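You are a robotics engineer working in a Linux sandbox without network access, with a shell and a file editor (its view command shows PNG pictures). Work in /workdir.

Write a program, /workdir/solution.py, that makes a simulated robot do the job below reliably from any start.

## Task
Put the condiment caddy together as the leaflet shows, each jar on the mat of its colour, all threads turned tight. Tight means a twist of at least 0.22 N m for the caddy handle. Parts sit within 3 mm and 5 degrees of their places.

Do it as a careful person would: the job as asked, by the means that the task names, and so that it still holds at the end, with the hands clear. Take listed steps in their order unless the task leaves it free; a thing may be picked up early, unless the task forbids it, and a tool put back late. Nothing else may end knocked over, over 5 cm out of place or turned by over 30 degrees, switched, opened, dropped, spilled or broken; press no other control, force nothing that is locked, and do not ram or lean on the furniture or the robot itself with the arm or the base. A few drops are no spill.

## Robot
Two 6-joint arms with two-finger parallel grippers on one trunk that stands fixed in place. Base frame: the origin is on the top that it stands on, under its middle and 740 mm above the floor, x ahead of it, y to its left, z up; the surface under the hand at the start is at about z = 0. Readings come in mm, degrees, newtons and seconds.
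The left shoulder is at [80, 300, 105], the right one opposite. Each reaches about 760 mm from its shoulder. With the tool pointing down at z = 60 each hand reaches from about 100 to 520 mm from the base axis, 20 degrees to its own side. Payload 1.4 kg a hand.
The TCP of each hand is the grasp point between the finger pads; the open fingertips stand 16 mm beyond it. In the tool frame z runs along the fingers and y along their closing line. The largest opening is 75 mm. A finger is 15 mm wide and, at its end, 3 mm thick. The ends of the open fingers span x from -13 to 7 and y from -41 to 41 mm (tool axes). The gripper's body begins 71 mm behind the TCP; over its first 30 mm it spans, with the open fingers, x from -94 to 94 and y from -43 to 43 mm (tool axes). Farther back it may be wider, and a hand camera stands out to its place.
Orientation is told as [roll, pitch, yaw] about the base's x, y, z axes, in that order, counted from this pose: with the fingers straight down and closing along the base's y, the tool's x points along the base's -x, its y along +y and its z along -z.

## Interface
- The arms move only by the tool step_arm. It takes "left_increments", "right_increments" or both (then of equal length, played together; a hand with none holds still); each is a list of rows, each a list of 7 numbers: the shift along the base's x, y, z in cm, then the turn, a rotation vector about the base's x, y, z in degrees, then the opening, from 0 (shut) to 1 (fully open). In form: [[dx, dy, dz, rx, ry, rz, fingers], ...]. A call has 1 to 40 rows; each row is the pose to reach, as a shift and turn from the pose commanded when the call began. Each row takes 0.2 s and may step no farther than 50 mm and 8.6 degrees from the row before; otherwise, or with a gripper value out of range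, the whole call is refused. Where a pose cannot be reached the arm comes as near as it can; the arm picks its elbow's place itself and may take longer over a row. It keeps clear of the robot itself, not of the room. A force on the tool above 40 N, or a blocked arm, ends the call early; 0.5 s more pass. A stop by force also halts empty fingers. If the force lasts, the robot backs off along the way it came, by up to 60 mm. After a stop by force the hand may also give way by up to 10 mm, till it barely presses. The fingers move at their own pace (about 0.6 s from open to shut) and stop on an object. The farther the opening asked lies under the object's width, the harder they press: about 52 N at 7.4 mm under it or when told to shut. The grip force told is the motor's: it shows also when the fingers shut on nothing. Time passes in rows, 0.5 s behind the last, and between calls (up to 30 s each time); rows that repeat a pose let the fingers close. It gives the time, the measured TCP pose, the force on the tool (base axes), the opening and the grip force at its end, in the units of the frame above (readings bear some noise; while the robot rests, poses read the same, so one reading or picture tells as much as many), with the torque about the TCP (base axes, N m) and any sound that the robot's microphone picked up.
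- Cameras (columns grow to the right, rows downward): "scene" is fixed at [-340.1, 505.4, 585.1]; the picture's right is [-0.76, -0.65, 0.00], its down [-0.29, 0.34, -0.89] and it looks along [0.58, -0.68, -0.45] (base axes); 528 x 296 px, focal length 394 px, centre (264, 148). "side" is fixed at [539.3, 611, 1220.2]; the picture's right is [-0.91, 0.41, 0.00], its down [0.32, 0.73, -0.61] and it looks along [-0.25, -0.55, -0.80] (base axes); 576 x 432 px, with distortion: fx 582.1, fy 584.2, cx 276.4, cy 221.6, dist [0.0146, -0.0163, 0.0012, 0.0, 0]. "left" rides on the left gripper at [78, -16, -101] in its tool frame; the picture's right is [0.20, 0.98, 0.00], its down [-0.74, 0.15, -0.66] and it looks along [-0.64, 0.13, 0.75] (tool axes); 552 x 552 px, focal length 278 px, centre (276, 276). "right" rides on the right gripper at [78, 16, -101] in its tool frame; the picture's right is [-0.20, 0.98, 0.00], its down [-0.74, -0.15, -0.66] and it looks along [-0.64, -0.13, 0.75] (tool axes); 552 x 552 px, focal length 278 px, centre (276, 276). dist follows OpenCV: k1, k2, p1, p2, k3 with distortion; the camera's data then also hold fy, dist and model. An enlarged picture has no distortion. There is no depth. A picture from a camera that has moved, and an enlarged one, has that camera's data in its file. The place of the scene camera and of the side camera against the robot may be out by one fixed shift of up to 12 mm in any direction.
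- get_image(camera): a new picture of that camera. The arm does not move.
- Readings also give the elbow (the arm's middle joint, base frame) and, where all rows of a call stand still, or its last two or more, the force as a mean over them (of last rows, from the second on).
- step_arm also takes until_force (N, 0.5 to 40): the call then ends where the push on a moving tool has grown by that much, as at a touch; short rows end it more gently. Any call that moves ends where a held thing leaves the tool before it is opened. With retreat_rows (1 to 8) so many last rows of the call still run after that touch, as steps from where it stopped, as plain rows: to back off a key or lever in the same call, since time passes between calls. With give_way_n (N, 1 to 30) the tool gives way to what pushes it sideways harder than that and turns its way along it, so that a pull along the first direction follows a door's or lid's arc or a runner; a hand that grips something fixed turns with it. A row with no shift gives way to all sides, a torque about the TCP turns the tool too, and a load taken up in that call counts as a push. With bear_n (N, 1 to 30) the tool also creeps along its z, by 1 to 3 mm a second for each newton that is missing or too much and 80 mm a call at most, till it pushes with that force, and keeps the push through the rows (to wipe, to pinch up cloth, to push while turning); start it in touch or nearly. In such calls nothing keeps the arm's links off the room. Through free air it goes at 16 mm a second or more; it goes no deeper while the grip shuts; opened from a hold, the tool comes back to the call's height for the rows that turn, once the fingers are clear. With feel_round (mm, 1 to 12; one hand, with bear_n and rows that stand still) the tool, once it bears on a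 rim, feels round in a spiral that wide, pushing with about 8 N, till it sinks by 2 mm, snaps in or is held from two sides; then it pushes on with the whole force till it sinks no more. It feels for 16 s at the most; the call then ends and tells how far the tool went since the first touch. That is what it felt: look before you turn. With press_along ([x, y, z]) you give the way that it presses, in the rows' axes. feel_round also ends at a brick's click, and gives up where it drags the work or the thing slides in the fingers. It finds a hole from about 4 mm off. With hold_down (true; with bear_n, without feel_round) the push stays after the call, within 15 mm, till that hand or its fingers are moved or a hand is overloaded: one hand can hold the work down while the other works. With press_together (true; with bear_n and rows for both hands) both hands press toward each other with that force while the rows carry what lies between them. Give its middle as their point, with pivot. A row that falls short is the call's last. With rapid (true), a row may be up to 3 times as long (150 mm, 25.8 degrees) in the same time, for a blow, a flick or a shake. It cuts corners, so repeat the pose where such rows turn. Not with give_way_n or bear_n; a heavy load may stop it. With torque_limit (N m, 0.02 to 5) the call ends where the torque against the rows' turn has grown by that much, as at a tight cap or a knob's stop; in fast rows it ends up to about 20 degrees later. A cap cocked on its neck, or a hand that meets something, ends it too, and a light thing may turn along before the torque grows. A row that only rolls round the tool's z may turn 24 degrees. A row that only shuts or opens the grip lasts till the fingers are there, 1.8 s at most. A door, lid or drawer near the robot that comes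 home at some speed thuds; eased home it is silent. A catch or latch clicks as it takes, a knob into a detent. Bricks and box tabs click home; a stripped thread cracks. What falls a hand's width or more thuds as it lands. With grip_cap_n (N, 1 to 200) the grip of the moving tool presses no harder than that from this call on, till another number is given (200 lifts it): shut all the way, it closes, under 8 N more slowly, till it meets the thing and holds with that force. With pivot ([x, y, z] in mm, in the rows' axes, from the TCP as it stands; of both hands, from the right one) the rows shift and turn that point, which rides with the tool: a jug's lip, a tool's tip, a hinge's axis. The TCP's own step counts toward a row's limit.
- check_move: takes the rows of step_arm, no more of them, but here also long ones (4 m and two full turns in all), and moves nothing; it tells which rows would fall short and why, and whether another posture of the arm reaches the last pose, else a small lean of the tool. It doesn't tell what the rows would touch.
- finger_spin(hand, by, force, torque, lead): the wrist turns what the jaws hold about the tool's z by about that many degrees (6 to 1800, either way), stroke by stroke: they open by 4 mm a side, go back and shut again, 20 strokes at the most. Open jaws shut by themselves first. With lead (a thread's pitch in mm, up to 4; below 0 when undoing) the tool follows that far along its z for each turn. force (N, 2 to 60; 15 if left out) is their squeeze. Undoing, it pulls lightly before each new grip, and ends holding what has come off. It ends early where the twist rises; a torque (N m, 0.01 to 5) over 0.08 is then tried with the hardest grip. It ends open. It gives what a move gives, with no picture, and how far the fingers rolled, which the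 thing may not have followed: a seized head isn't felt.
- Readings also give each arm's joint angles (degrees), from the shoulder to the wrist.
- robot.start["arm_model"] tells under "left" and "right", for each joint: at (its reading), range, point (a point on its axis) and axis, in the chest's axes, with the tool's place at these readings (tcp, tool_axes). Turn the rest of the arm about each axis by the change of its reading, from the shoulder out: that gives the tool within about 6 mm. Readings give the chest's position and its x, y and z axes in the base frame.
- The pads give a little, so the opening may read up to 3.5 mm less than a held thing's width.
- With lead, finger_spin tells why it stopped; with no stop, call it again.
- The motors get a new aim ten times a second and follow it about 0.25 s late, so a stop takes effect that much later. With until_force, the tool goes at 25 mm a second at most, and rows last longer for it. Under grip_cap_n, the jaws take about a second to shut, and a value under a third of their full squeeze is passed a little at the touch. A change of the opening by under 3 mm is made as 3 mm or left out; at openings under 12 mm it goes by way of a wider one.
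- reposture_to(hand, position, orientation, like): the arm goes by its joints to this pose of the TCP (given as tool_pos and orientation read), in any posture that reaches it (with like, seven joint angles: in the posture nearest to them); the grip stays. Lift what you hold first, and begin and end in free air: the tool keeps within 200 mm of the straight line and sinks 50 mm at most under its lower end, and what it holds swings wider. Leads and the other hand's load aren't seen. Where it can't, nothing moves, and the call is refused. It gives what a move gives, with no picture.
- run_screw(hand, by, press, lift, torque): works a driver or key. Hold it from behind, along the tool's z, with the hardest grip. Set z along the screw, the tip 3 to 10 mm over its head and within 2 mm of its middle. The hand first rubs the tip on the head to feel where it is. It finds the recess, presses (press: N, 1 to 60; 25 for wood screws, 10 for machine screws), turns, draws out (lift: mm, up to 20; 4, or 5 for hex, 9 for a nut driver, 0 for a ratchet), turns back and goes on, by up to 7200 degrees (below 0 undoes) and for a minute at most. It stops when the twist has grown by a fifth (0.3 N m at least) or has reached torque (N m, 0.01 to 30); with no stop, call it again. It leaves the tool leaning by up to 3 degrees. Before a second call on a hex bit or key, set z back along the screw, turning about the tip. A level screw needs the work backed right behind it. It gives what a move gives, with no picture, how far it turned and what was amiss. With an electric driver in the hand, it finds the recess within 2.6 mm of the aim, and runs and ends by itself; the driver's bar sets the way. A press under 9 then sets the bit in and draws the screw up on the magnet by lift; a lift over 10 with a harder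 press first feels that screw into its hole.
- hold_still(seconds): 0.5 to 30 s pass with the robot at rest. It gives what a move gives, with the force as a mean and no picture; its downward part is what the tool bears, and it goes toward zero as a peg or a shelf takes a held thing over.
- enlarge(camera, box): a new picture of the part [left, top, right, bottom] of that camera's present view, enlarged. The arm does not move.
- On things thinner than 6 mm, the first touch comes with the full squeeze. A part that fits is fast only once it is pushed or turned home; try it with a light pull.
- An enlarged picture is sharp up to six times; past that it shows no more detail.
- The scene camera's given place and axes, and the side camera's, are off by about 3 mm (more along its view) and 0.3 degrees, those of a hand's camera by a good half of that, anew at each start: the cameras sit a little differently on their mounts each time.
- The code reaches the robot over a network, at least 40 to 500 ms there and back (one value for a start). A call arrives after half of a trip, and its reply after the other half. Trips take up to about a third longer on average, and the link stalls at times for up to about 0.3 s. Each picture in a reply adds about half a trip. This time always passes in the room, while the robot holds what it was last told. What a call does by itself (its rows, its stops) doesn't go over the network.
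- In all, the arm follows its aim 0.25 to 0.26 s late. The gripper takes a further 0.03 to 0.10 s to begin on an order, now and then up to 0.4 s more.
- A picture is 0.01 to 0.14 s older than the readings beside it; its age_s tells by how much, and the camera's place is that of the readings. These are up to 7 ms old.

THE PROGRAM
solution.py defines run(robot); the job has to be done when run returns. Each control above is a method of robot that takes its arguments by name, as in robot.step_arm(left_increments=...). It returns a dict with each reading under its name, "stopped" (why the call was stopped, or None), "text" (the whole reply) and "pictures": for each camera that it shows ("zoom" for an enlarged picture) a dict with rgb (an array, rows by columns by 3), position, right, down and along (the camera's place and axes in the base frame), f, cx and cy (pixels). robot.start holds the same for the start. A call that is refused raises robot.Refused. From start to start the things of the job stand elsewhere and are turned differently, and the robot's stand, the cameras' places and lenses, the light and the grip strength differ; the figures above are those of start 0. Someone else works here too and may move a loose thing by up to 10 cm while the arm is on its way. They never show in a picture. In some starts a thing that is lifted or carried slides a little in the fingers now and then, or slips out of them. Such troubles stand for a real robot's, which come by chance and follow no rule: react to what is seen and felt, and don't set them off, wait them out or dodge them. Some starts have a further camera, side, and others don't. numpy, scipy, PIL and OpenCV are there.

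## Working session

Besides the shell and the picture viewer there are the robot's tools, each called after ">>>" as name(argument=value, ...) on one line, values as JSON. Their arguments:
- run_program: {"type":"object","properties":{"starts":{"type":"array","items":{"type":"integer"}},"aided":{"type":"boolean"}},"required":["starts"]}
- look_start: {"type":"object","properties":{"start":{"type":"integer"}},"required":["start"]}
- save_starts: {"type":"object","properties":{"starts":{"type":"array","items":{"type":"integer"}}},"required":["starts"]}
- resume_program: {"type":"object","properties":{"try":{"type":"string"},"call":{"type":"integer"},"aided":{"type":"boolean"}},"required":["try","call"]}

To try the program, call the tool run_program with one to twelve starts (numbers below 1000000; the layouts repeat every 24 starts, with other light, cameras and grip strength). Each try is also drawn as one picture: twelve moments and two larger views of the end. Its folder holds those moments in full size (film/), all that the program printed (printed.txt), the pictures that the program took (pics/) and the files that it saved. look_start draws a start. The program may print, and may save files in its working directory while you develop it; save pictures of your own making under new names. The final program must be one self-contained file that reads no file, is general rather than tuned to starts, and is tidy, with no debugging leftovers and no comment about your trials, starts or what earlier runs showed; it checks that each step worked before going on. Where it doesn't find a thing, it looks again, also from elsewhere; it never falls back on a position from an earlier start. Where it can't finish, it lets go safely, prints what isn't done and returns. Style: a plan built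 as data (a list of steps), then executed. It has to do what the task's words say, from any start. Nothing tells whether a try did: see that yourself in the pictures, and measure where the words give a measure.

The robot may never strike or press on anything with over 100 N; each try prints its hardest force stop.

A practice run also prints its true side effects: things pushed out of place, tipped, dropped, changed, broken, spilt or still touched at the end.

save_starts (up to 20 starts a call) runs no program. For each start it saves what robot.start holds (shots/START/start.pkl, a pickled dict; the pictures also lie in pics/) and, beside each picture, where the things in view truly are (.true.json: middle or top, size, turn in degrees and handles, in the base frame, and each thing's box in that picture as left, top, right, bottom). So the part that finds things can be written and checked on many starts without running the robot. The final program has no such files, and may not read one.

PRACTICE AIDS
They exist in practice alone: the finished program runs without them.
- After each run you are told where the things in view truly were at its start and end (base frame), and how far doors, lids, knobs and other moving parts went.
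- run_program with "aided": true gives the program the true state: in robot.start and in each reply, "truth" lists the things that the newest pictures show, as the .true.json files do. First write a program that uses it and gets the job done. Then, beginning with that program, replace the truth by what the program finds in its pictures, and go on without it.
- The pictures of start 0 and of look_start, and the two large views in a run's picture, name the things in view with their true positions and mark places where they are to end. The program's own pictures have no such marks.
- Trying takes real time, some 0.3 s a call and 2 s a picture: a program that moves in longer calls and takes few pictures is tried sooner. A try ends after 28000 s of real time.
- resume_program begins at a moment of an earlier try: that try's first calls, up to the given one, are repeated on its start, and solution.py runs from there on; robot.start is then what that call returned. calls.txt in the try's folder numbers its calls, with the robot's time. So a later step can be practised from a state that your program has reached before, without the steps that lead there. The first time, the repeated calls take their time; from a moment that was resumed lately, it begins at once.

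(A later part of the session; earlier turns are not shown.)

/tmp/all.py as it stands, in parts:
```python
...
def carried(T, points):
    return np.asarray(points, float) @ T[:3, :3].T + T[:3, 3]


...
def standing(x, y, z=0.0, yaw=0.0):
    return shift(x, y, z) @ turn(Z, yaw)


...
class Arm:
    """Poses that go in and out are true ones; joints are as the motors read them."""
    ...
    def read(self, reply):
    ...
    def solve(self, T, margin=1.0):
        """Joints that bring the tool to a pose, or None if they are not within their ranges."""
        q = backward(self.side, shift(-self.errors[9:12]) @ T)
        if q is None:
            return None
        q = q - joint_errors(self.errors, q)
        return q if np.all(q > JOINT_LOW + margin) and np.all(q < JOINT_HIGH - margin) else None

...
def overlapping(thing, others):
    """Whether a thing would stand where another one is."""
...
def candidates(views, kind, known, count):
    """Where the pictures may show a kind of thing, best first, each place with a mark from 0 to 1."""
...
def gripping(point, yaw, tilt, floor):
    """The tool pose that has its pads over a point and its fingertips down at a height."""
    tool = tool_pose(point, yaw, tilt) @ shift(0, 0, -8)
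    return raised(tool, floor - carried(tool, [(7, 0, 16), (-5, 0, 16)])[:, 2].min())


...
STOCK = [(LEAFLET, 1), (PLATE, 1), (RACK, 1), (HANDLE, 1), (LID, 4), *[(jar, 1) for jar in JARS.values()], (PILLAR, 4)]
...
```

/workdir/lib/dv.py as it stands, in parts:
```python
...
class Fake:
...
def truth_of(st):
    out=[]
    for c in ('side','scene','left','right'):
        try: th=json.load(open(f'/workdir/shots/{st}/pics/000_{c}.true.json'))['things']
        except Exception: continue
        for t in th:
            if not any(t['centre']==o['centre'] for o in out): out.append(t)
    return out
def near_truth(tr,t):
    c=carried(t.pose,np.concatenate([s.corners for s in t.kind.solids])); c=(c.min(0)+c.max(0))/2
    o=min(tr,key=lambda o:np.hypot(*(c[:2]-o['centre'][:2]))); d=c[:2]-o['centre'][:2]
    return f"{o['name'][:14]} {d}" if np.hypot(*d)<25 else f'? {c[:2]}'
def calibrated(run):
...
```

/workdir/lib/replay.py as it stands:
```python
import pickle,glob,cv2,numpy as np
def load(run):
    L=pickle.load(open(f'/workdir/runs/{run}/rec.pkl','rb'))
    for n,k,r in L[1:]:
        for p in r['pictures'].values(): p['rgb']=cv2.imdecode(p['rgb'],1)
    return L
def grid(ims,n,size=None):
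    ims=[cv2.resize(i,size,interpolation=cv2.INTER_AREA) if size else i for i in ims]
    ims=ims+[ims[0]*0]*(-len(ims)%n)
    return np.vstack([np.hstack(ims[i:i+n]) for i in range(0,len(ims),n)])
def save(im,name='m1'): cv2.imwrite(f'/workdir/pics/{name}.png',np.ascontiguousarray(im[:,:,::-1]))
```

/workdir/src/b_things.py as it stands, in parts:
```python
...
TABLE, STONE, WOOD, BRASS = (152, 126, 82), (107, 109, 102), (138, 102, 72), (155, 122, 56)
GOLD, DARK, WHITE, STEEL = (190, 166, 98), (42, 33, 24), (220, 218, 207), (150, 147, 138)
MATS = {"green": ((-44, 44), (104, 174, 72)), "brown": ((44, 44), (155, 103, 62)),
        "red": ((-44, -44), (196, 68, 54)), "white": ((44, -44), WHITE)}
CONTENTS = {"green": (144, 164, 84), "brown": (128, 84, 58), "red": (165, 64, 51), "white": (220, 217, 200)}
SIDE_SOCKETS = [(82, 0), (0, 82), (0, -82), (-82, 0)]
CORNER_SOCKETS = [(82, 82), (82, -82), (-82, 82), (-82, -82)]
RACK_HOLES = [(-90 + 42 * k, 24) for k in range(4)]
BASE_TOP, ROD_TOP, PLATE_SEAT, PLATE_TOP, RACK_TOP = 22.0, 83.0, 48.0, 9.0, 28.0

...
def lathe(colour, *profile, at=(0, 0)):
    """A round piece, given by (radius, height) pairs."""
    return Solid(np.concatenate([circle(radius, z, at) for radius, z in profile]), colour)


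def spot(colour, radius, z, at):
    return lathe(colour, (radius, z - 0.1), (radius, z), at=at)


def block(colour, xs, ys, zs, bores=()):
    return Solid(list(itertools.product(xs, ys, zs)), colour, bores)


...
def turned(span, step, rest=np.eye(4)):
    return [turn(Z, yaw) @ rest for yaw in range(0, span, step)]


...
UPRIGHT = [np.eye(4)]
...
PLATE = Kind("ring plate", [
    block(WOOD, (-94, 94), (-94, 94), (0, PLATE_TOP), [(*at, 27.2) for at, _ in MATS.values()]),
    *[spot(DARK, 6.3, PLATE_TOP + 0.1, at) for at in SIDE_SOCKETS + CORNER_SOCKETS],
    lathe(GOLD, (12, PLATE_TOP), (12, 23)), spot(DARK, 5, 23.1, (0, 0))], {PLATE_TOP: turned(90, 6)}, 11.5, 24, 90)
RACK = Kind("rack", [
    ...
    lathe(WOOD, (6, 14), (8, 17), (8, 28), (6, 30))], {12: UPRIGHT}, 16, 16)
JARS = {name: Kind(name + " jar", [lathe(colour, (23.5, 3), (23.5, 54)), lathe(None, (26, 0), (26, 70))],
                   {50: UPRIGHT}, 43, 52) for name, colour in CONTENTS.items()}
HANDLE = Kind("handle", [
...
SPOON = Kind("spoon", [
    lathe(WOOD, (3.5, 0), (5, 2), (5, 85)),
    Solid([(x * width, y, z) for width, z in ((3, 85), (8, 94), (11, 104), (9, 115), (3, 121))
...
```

View /workdir/pics/m1.png

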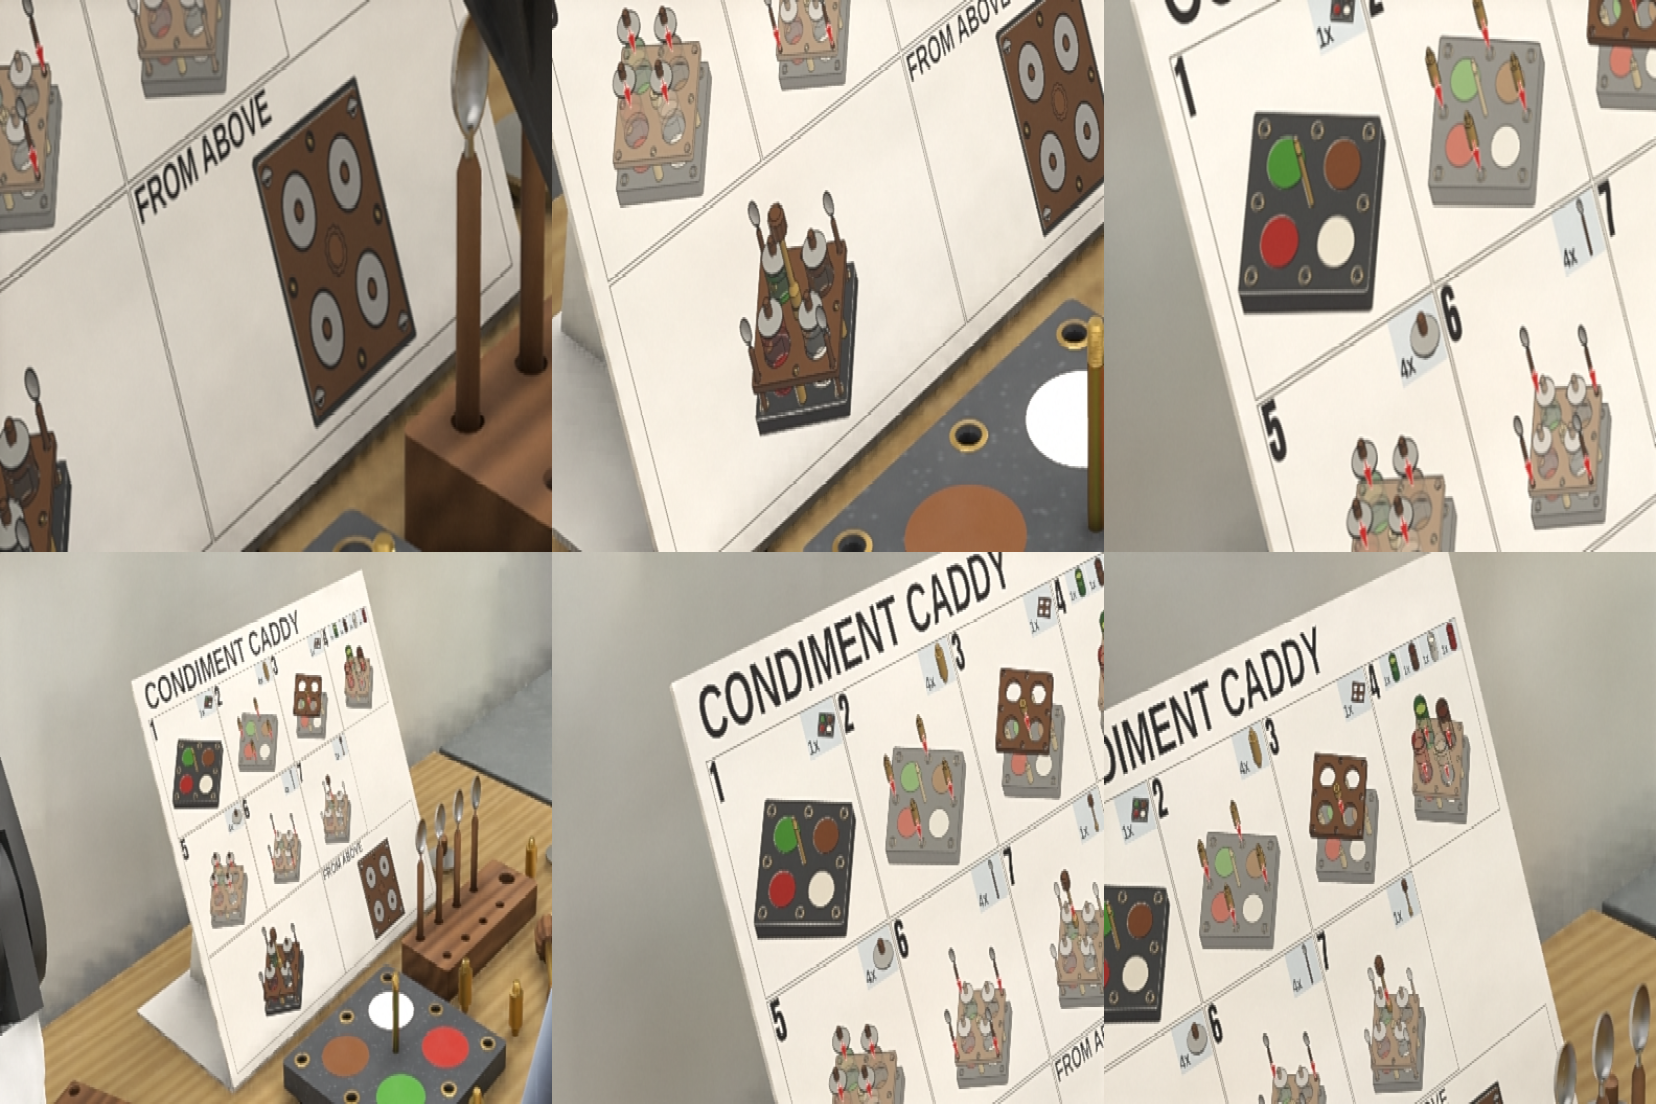

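```bash
cd /workdir && cat > /tmp/t.py <<'E'
import sys; sys.path.insert(0,'/workdir/lib')
from dv import *
# mats in every saved start
for st in range(12):
    s=pickle.load(open(f'shots/{st}/start.pkl','rb')); tr=truth_of(st); b=[t for t in tr if t['name']=='caddy base'][0]
    P=standing(b['centre'][0],b['centre'][1],0,b['yaw']); out=[]
    p=s['pictures'].get('side') or s['pictures']['scene']
    for n,(at,c) in MATS.items():
        w=carried(P,[at[0],at[1],22])-np.array(p['position']); u=p['cx']+p['f']*(w@p['right'])/(w@p['along']); v=p['cy']+p['f']*(w@p['down'])/(w@p['along'])
        out.append(f"{n}:{p['rgb'][int(v),int(u)] if 0<=v<p['rgb'].shape[0] and 0<=u<p['rgb'].shape[1] else None}")
    print(st,list(s['pictures']),' '.join(out), [t['tilt'] for t in tr if t['tilt']])
L=pickle.load(open('runs/013_start0/rec.pkl','rb'))
print(L[189][2].keys()); 
for t in L[189][2]['truth']: print({k:v for k,v in t.items() if k!='box'})
print(L[192][2]['text'])
a=Arm(Fake(L[0][2]),'right')
for r in (170,200,250,300,350,400,450,500):
    row=[]
    for tilt in (0,10,20,30,40):
        ok=[]
        for yaw in range(-130,131,5):
            if all(a.solve(gripping(np.array([60+r,-300,z]),yaw,tilt,z),3) is not None for z in (158,176)): ok.append(yaw)
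        row.append(f'{tilt}:{ok[0]}..{ok[-1]}({len(ok)*5})' if ok else f'{tilt}:-')
    print(r,*row)
E
timeout 120 python3 /tmp/t.py
```

```text
0 ['scene', 'right', 'left', 'side'] green:[108 184  82] brown:[160 107  70] red:[209  73  64] white:[255 254 250] []
1 ['scene', 'right', 'left', 'side'] green:[ 92 161  74] brown:[55 55 58] red:[186 119  90] white:[57 58 59] []
2 ['scene', 'right', 'left', 'side'] green:[ 84 156  71] brown:[131  88  61] red:[186  61  60] white:[244 243 243] []
3 ['scene', 'right', 'left', 'side'] green:[ 62 113  47] brown:[96 67 43] red:[133  45  41] white:[183 189 181] []
4 ['scene', 'right', 'left', 'side'] green:[ 72 118  45] brown:[102  65  37] red:[146  47  36] white:[199 191 174] []
5 ['scene', 'right', 'left', 'side'] green:[109 184  84] brown:[161 111  76] red:[224  88  74] white:[255 255 255] []
6 ['scene', 'right', 'left', 'side'] green:[105 102  48] brown:[136  98  72] red:[205  83  80] white:[255 255 255] []
7 ['scene', 'right', 'left', 'side'] green:[124 155  72] brown:[178 121  80] red:[116 110  99] white:[173 174 173] []
8 ['scene', 'right', 'left', 'side'] green:[102 165  68] brown:[149  94  58] red:[201  68  56] white:[251 242 228] [90]
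9 ['scene', 'right', 'left', 'side'] green:[100 170  78] brown:[149 101  67] red:[237 240 244] white:[237 241 244] []
10 ['scene', 'right', 'left', 'side'] green:[ 82 131  53] brown:[116  74  34] red:[167  54  43] white:[230 216 198] []
11 ['scene', 'right', 'left', 'side'] green:[ 89 151  64] brown:[140  90  58] red:[182  63  52] white:[244 239 228] []
dict_keys(['stopped', 'text', 'taken', 'truth', 'pictures'])
{'name': 'caddy base', 'centre': [318.0, -266.0, 42.0], 'size': [200.0, 200.0, 83.0], 'yaw': 1.0, 'tilt': 0, 'foot_top_z': [0.0, 83.0]}
{'name': 'ring plate', 'centre': [317.0, -266.0, 60.0], 'size': [188.0, 188.0, 23.0], 'yaw': -88.0, 'tilt': 0, 'foot_top_z': [48.0, 71.0]}
{'name': 'brass pillar', 'centre': [315.0, -184.0, 35.0], 'size': [18.0, 18.0, 44.0], 'yaw': -88.0, 'tilt': 0, 'foot_top_z': [13.0, 57.0]}
{'name': 'condiment spoon', 'centre': [404.0, -420.0, 69.0], 'size': [22.0, 10.0, 121.0], 'yaw': -90.0, 'tilt': 0, 'foot_top_z': [8.0, 129.0]}
{'name': 'chilli flake jar', 'centre': [110.0, -533.0, 35.0], 'size': [52.0, 52.0, 70.0], 'yaw': 102.0, 'tilt': 0, 'foot_top_z': [0.0, 70.0]}
{'name': 'jar lid', 'centre': [369.0, -741.0, 15.0], 'size': [53.0, 53.0, 30.0], 'yaw': 48.0, 'tilt': 0, 'foot_top_z': [0.0, 30.0]}
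{'name': 'brass pillar', 'centre': [399.0, -264.0, 35.0], 'size': [18.0, 18.0, 44.0], 'yaw': 127.0, 'tilt': 0, 'foot_top_z': [13.0, 57.0]}
{'name': 'condiment spoon', 'centre': [404.0, -462.0, 69.0], 'size': [22.0, 10.0, 121.0], 'yaw': -90.0, 'tilt': 0, 'foot_top_z': [8.0, 129.0]}
{'name': 'sugar jar', 'centre': [168.0, 82.0, 35.0], 'size': [52.0, 52.0, 70.0], 'yaw': -160.0, 'tilt': 0, 'foot_top_z': [0.0, 70.0]}
{'name': 'jar lid', 'centre': [207.0, 249.0, 15.0], 'size': [53.0, 53.0, 30.0], 'yaw': 147.0, 'tilt': 0, 'foot_top_z': [0.0, 30.0]}
{'name': 'brass pillar', 'centre': [319.0, -349.0, 35.0], 'size': [18.0, 18.0, 44.0], 'yaw': -74.0, 'tilt': 0, 'foot_top_z': [13.0, 57.0]}
{'name': 'condiment spoon', 'centre': [404.0, -504.0, 69.0], 'size': [22.0, 10.0, 121.0], 'yaw': -90.0, 'tilt': 0, 'foot_top_z': [8.0, 129.0]}
{'name': 'fish sauce jar', 'centre': [357.0, -220.0, 100.0], 'size': [52.0, 52.0, 70.0], 'yaw': -148.0, 'tilt': 1, 'foot_top_z': [65.0, 135.0]}
{'name': 'jar lid', 'centre': [269.0, 87.0, 15.0], 'size': [53.0, 53.0, 30.0], 'yaw': -106.0, 'tilt': 0, 'foot_top_z': [0.0, 30.0]}
{'name': 'brass pillar', 'centre': [235.0, -268.0, 35.0], 'size': [18.0, 18.0, 44.0], 'yaw': -109.0, 'tilt': 0, 'foot_top_z': [13.0, 57.0]}
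{'name': 'condiment spoon', 'centre': [404.0, -546.0, 69.0], 'size': [22.0, 10.0, 121.0], 'yaw': -90.0, 'tilt': 0, 'foot_top_z': [8.0, 129.0]}
t: 453.0
left_tool_pos: [154.3, 566.9, 250.4]
left_orientation: [0.0, -21.4, 70.0]
left_contact_force: [-0.2, -0.6, -0.5]
left_wrist_torque: [0.03, 0.01, 0.0]
left_grip_width: 0.0
left_grasp_force: 40.3
left_joint angles: [-70.6, -0.9, 0.0, 75.9, 83.6, 89.8, -0.5]
left_elbow: [65.0, 315.1, 368.9]
right_tool_pos: [355.5, -218.7, 117.4]
right_orientation: [-0.6, 3.9, 17.9]
right_contact_force: [3.5, 0.7, 18.6]
right_wrist_torque: [0.25, 0.24, -0.05]
right_grip_width: 51.0
right_grasp_force: 52.0
right_joint angles: [16.1, 20.9, 0.0, 82.3, 80.6, 90.7, -1.8]
right_elbow: [169.9, -267.9, 351.9]
right joints allow a turn about the tool's z of: [120.0, -120.0]
chest position: [0.0, 0.0, 105.2]
chest axes: [[1.0, 0.0, 0.0002], [0.0, 1.0, -0.0001], [-0.0002, 0.0001, 1.0]]
170 0:- 10:- 20:-45..45(95) 30:-50..50(105) 40:-45..45(95)
200 0:- 10:-30..30(65) 20:-55..55(115) 30:-55..55(115) 40:-55..55(115)
250 0:- 10:-45..45(95) 20:-65..65(135) 30:-65..65(135) 40:-65..65(135)
300 0:- 10:-40..40(85) 20:-65..65(135) 30:-70..70(145) 40:-70..70(145)
350 0:- 10:- 20:-60..60(125) 30:-65..65(135) 40:-70..70(145)
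400 0:- 10:- 20:-45..45(95) 30:-60..60(125) 40:-65..65(135)
450 0:- 10:- 20:- 30:-50..50(105) 40:-60..60(125)
500 0:- 10:- 20:- 30:-20..20(45) 40:-50..50(105)
```

```bash
cd /workdir && mkdir -p bak/src2 && cp src/* bak/src2/ && python3 - <<'E'
import re
p='src/b_things.py'; s=open(p).read()
s=s.replace('''GOLD, DARK, WHITE, STEEL = (190, 166, 98), (42, 33, 24), (220, 218, 207), (150, 147, 138)''',
'''GOLD, DARK, WHITE, STEEL, GLASS = (190, 166, 98), (42, 33, 24), (220, 218, 207), (150, 147, 138), (120, 112, 100)
WALNUT = (98, 64, 42)''')
s=s.replace('22.0, 83.0, 48.0, 9.0, 28.0','22.0, 83.0, 48.0, 7.0, 28.0')
s=s.replace('''    block(WOOD, (-94, 94), (-94, 94), (0, PLATE_TOP), [(*at, 27.2) for at, _ in MATS.values()]),
    *[spot(DARK, 6.3, PLATE_TOP + 0.1, at) for at in SIDE_SOCKETS + CORNER_SOCKETS],
    lathe(GOLD, (12, PLATE_TOP), (12, 23)), spot(DARK, 5, 23.1, (0, 0))], {PLATE_TOP: turned(90, 6)}, 11.5, 24, 90)''',
'''    block(WOOD, (-94.3, 94.3), (-94.3, 94.3), (0, PLATE_TOP),
          [(*at, 27.45) for at, _ in MATS.values()] + [(*at, 6.5) for at in SIDE_SOCKETS + CORNER_SOCKETS]),
    lathe(GOLD, (11.5, PLATE_TOP), (11.5, 23)), spot(DARK, 5, 23.1, (0, 0))], {PLATE_TOP: turned(90, 6)}, 10, 23, 90)''')
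s=s.replace('''[lathe(colour, (23.5, 3), (23.5, 54)), lathe(None, (26, 0), (26, 70))],
                   {50: UPRIGHT}, 43, 52) for name, colour in CONTENTS.items()}''',
'''[lathe(GLASS, (26.2, 0.7), (26.2, 22)), lathe(colour, (23.3, 22), (23.3, 54)),
                                   lathe(None, (26, 0), (26, 70))], {50: UPRIGHT}, 43, 52)
        for name, colour in CONTENTS.items()}''')
s=s.replace("lathe(WOOD, (3.5, 0), (5, 2), (5, 85)),","lathe(WALNUT, (3.5, 0), (5, 2), (5, 85)),")
open(p,'w').write(s)
E
cat > /tmp/t.py <<'E'
import sys; sys.path.insert(0,'/workdir/lib')
from dv import *
for run,st in (('011_start0',0),('011_start3',3),('011_start7',7),('011_start8',8)):
    import os
    if os.path.exists(f'/tmp/cal_{run}.pkl') and len(sys.argv)>1: os.remove(f'/tmp/cal_{run}.pkl')
    t=time.time(); arms,V,B=calibrated(run); tr=truth_of(st); known=[B]; print(run,len(V),'cal %.0f'%(time.time()-t))
    for kind,count in STOCK:
        t=time.time(); c=candidates(V,kind,known,count); out=[]
        for m,th in c:
            ok=m>0.3 and count and not overlapping(th,known)
            if ok: known.append(th); count-=1
            out.append(('*' if ok else '')+'%.2f '%m+(near_truth(tr,th) if ok else ''))
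        print('  ',kind.name,'%.1fs'%(time.time()-t),' | '.join(out))
E
timeout 500 python3 /tmp/t.py x
```

```text
011_start0 20 cal 6
   leaflet 0.9s *0.49 ? [ 561.2 -328.6] | 0.47  | 0.47  | 0.11 
   ring plate 3.3s *0.98 ring plate [0.5 1.9] | 0.34  | 0.32  | 0.29 
   rack 1.8s *1.05 condiment spoo [-23.7  -5.8] | 0.39  | 0.30 
   handle 3.3s *0.79 ? [ 250.7 -518.2] | 0.23  | 0.23  | 0.20  | 0.17  | 0.13 
   lid 1.7s *1.06 jar lid [2.3 2.7] | *1.02 jar lid [-1.2 -0.5] | *0.99 jar lid [-0.3  4.7] | *0.97 ? [ 511.  -609.5] | 0.41  | 0.01  | 0.00 
   green jar 1.5s *0.45 ? [ 127.9 -447.8] | 0.30  | 0.25 
   brown jar 1.4s *0.58 fish sauce jar [1.2 1.9] | 0.21  | 0.03 
   red jar 1.9s *0.56 chilli flake j [-0.6  1.8] | 0.21  | 0.12  | 0.11 
   white jar 1.3s *0.79 sugar jar [-0.6  4.9] | 0.08  | 0.04  | 0.04 
   pillar 5.8s *0.68 brass pillar [0.5 1.7] | *0.68 brass pillar [0.5 1. ] | *0.64 brass pillar [0.4 1.2] | *0.61 brass pillar [-0.7 -0.3] | 0.31  | 0.29  | 0.26  | 0.24  | 0.14  | 0.07  | 0.05  | 0.01  | 0.00  | 0.00 
011_start3 20 cal 9
   leaflet 0.7s *0.58 ? [605.8 -91.6] | 0.55  | 0.50  | 0.49 
   ring plate 2.5s *0.80 ring plate [-1.3  0.5] | 0.23  | 0.23  | 0.10 
   rack 2.0s *0.83 condiment spoo [-23.9  -5.9] | 0.37  | 0.31  | 0.13 
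   handle 3.0s *0.99 ? [ 269.8 -252.3] | 0.36  | 0.36  | 0.18  | 0.12  | 0.12  | 0.09  | 0.08 
   lid 1.9s *1.05 ? [ 214.5 -388.3] | *1.03 jar lid [-1.1 -0.5] | *1.03 jar lid [-0.6 -0. ] | *1.00 jar lid [-0.1 -0.1] | 0.33  | 0.06  | 0.03 
   green jar 1.4s *0.64 ? [ 145.6 -189.8] | 0.26  | 0.12  | 0.09 
   brown jar 2.0s *0.68 fish sauce jar [-1.   0.5] | 0.25  | 0.01 
   red jar 1.2s *0.61 chilli flake j [0.3 0.1] | 0.20  | 0.09 
   white jar 2.1s *0.83 sugar jar [0.1 0.5] | 0.12  | 0.07  | 0.04 
   pillar 4.8s *0.91 brass pillar [-0.   0.3] | *0.84 brass pillar [-0.6  0.6] | *0.80 brass pillar [-0.4 -0. ] | *0.78 brass pillar [0.3 0.1] | 0.38  | 0.35  | 0.29  | 0.26  | 0.09  | 0.07  | 0.03  | 0.02  | 0.01  | 0.00 
011_start7 20 cal 5
   leaflet 0.7s *0.45 ? [ 613.8 -296. ] | 0.45  | 0.43  | 0.10 
   ring plate 2.2s *0.70 ring plate [0.7 2.5] | 0.27  | 0.25  | 0.11 
   rack 1.7s *0.77 ? [ 379.1 -510.7] | 0.38  | 0.37  | 0.37 
   handle 2.8s *0.72 ? [ 315.2 -694.1] | 0.41  | 0.28  | 0.23  | 0.19  | 0.18  | 0.14  | 0.10 
   lid 1.7s *1.05 jar lid [0.9 0.6] | *1.01 jar lid [2.8 1. ] | *0.78 ? [ 223.6 -781.4] | *0.77 jar lid [-0.6 -1.5] | 0.40  | 0.08  | 0.07 
   green jar 1.6s *0.62 ? [ 116.7 -505.1] | 0.19  | 0.11  | 0.09 
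   brown jar 1.0s *0.45 fish sauce jar [ 2.6 -1. ] | 0.14 
   red jar 1.5s *0.49 chilli flake j [-2.4 -0.1] | 0.31  | 0.14  | 0.06 
   white jar 1.1s *0.77 sugar jar [ 1.5 -1.2] | 0.10  | 0.06 
   pillar 4.0s *0.83 brass pillar [-2.  -1.6] | *0.76 brass pillar [-0.7  0.4] | *0.73 brass pillar [-1.  -1.2] | *0.65 brass pillar [-0.6 -1.8] | 0.55  | 0.39  | 0.30  | 0.29  | 0.13  | 0.05  | 0.05  | 0.04  | 0.01  | 0.01 
011_start8 20 cal 5
   leaflet 0.7s *0.62 ? [ 613.3 -141.4] | 0.60  | 0.58  | 0.45 
   ring plate 2.4s *0.96 ring plate [-0.8  1.5] | 0.32  | 0.32 
   rack 1.7s *1.03 condiment spoo [-21.2  -6.5] | 0.40  | 0.27 
   handle 3.0s *0.92 ? [ 554.5 -521.3] | 0.39  | 0.31  | 0.28  | 0.18  | 0.09  | 0.09  | 0.07 
   lid 2.0s *1.06 jar lid [-4.  -0.7] | *1.02 jar lid [-4.4 -1.1] | *0.84 jar lid [ 4.4 -0.4] | *0.78 ? [ 203.1 -539.8] | 0.36  | 0.23 
   green jar 1.5s *0.68 ? [150.  -98.5] | 0.19  | 0.07  | 0.03 
   brown jar 1.2s *0.66 fish sauce jar [-3.3  1.6] | 0.56 
   red jar 1.8s *0.67 chilli flake j [ 1.2 -0.1] | 0.42  | 0.10  | 0.04 
   white jar 2.8s *0.82 sugar jar [-2.1 -0.6] | 0.07  | 0.06  | 0.05 
   pillar 5.4s *0.89 brass pillar [ 3.1 -0.3] | *0.85 brass pillar [2.8 2.8] | *0.72 brass pillar [2.8 0.2] | *0.70 brass pillar [2.1 2.2] | 0.52  | 0.31  | 0.31  | 0.29  | 0.26  | 0.17  | 0.13  | 0.00 
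```

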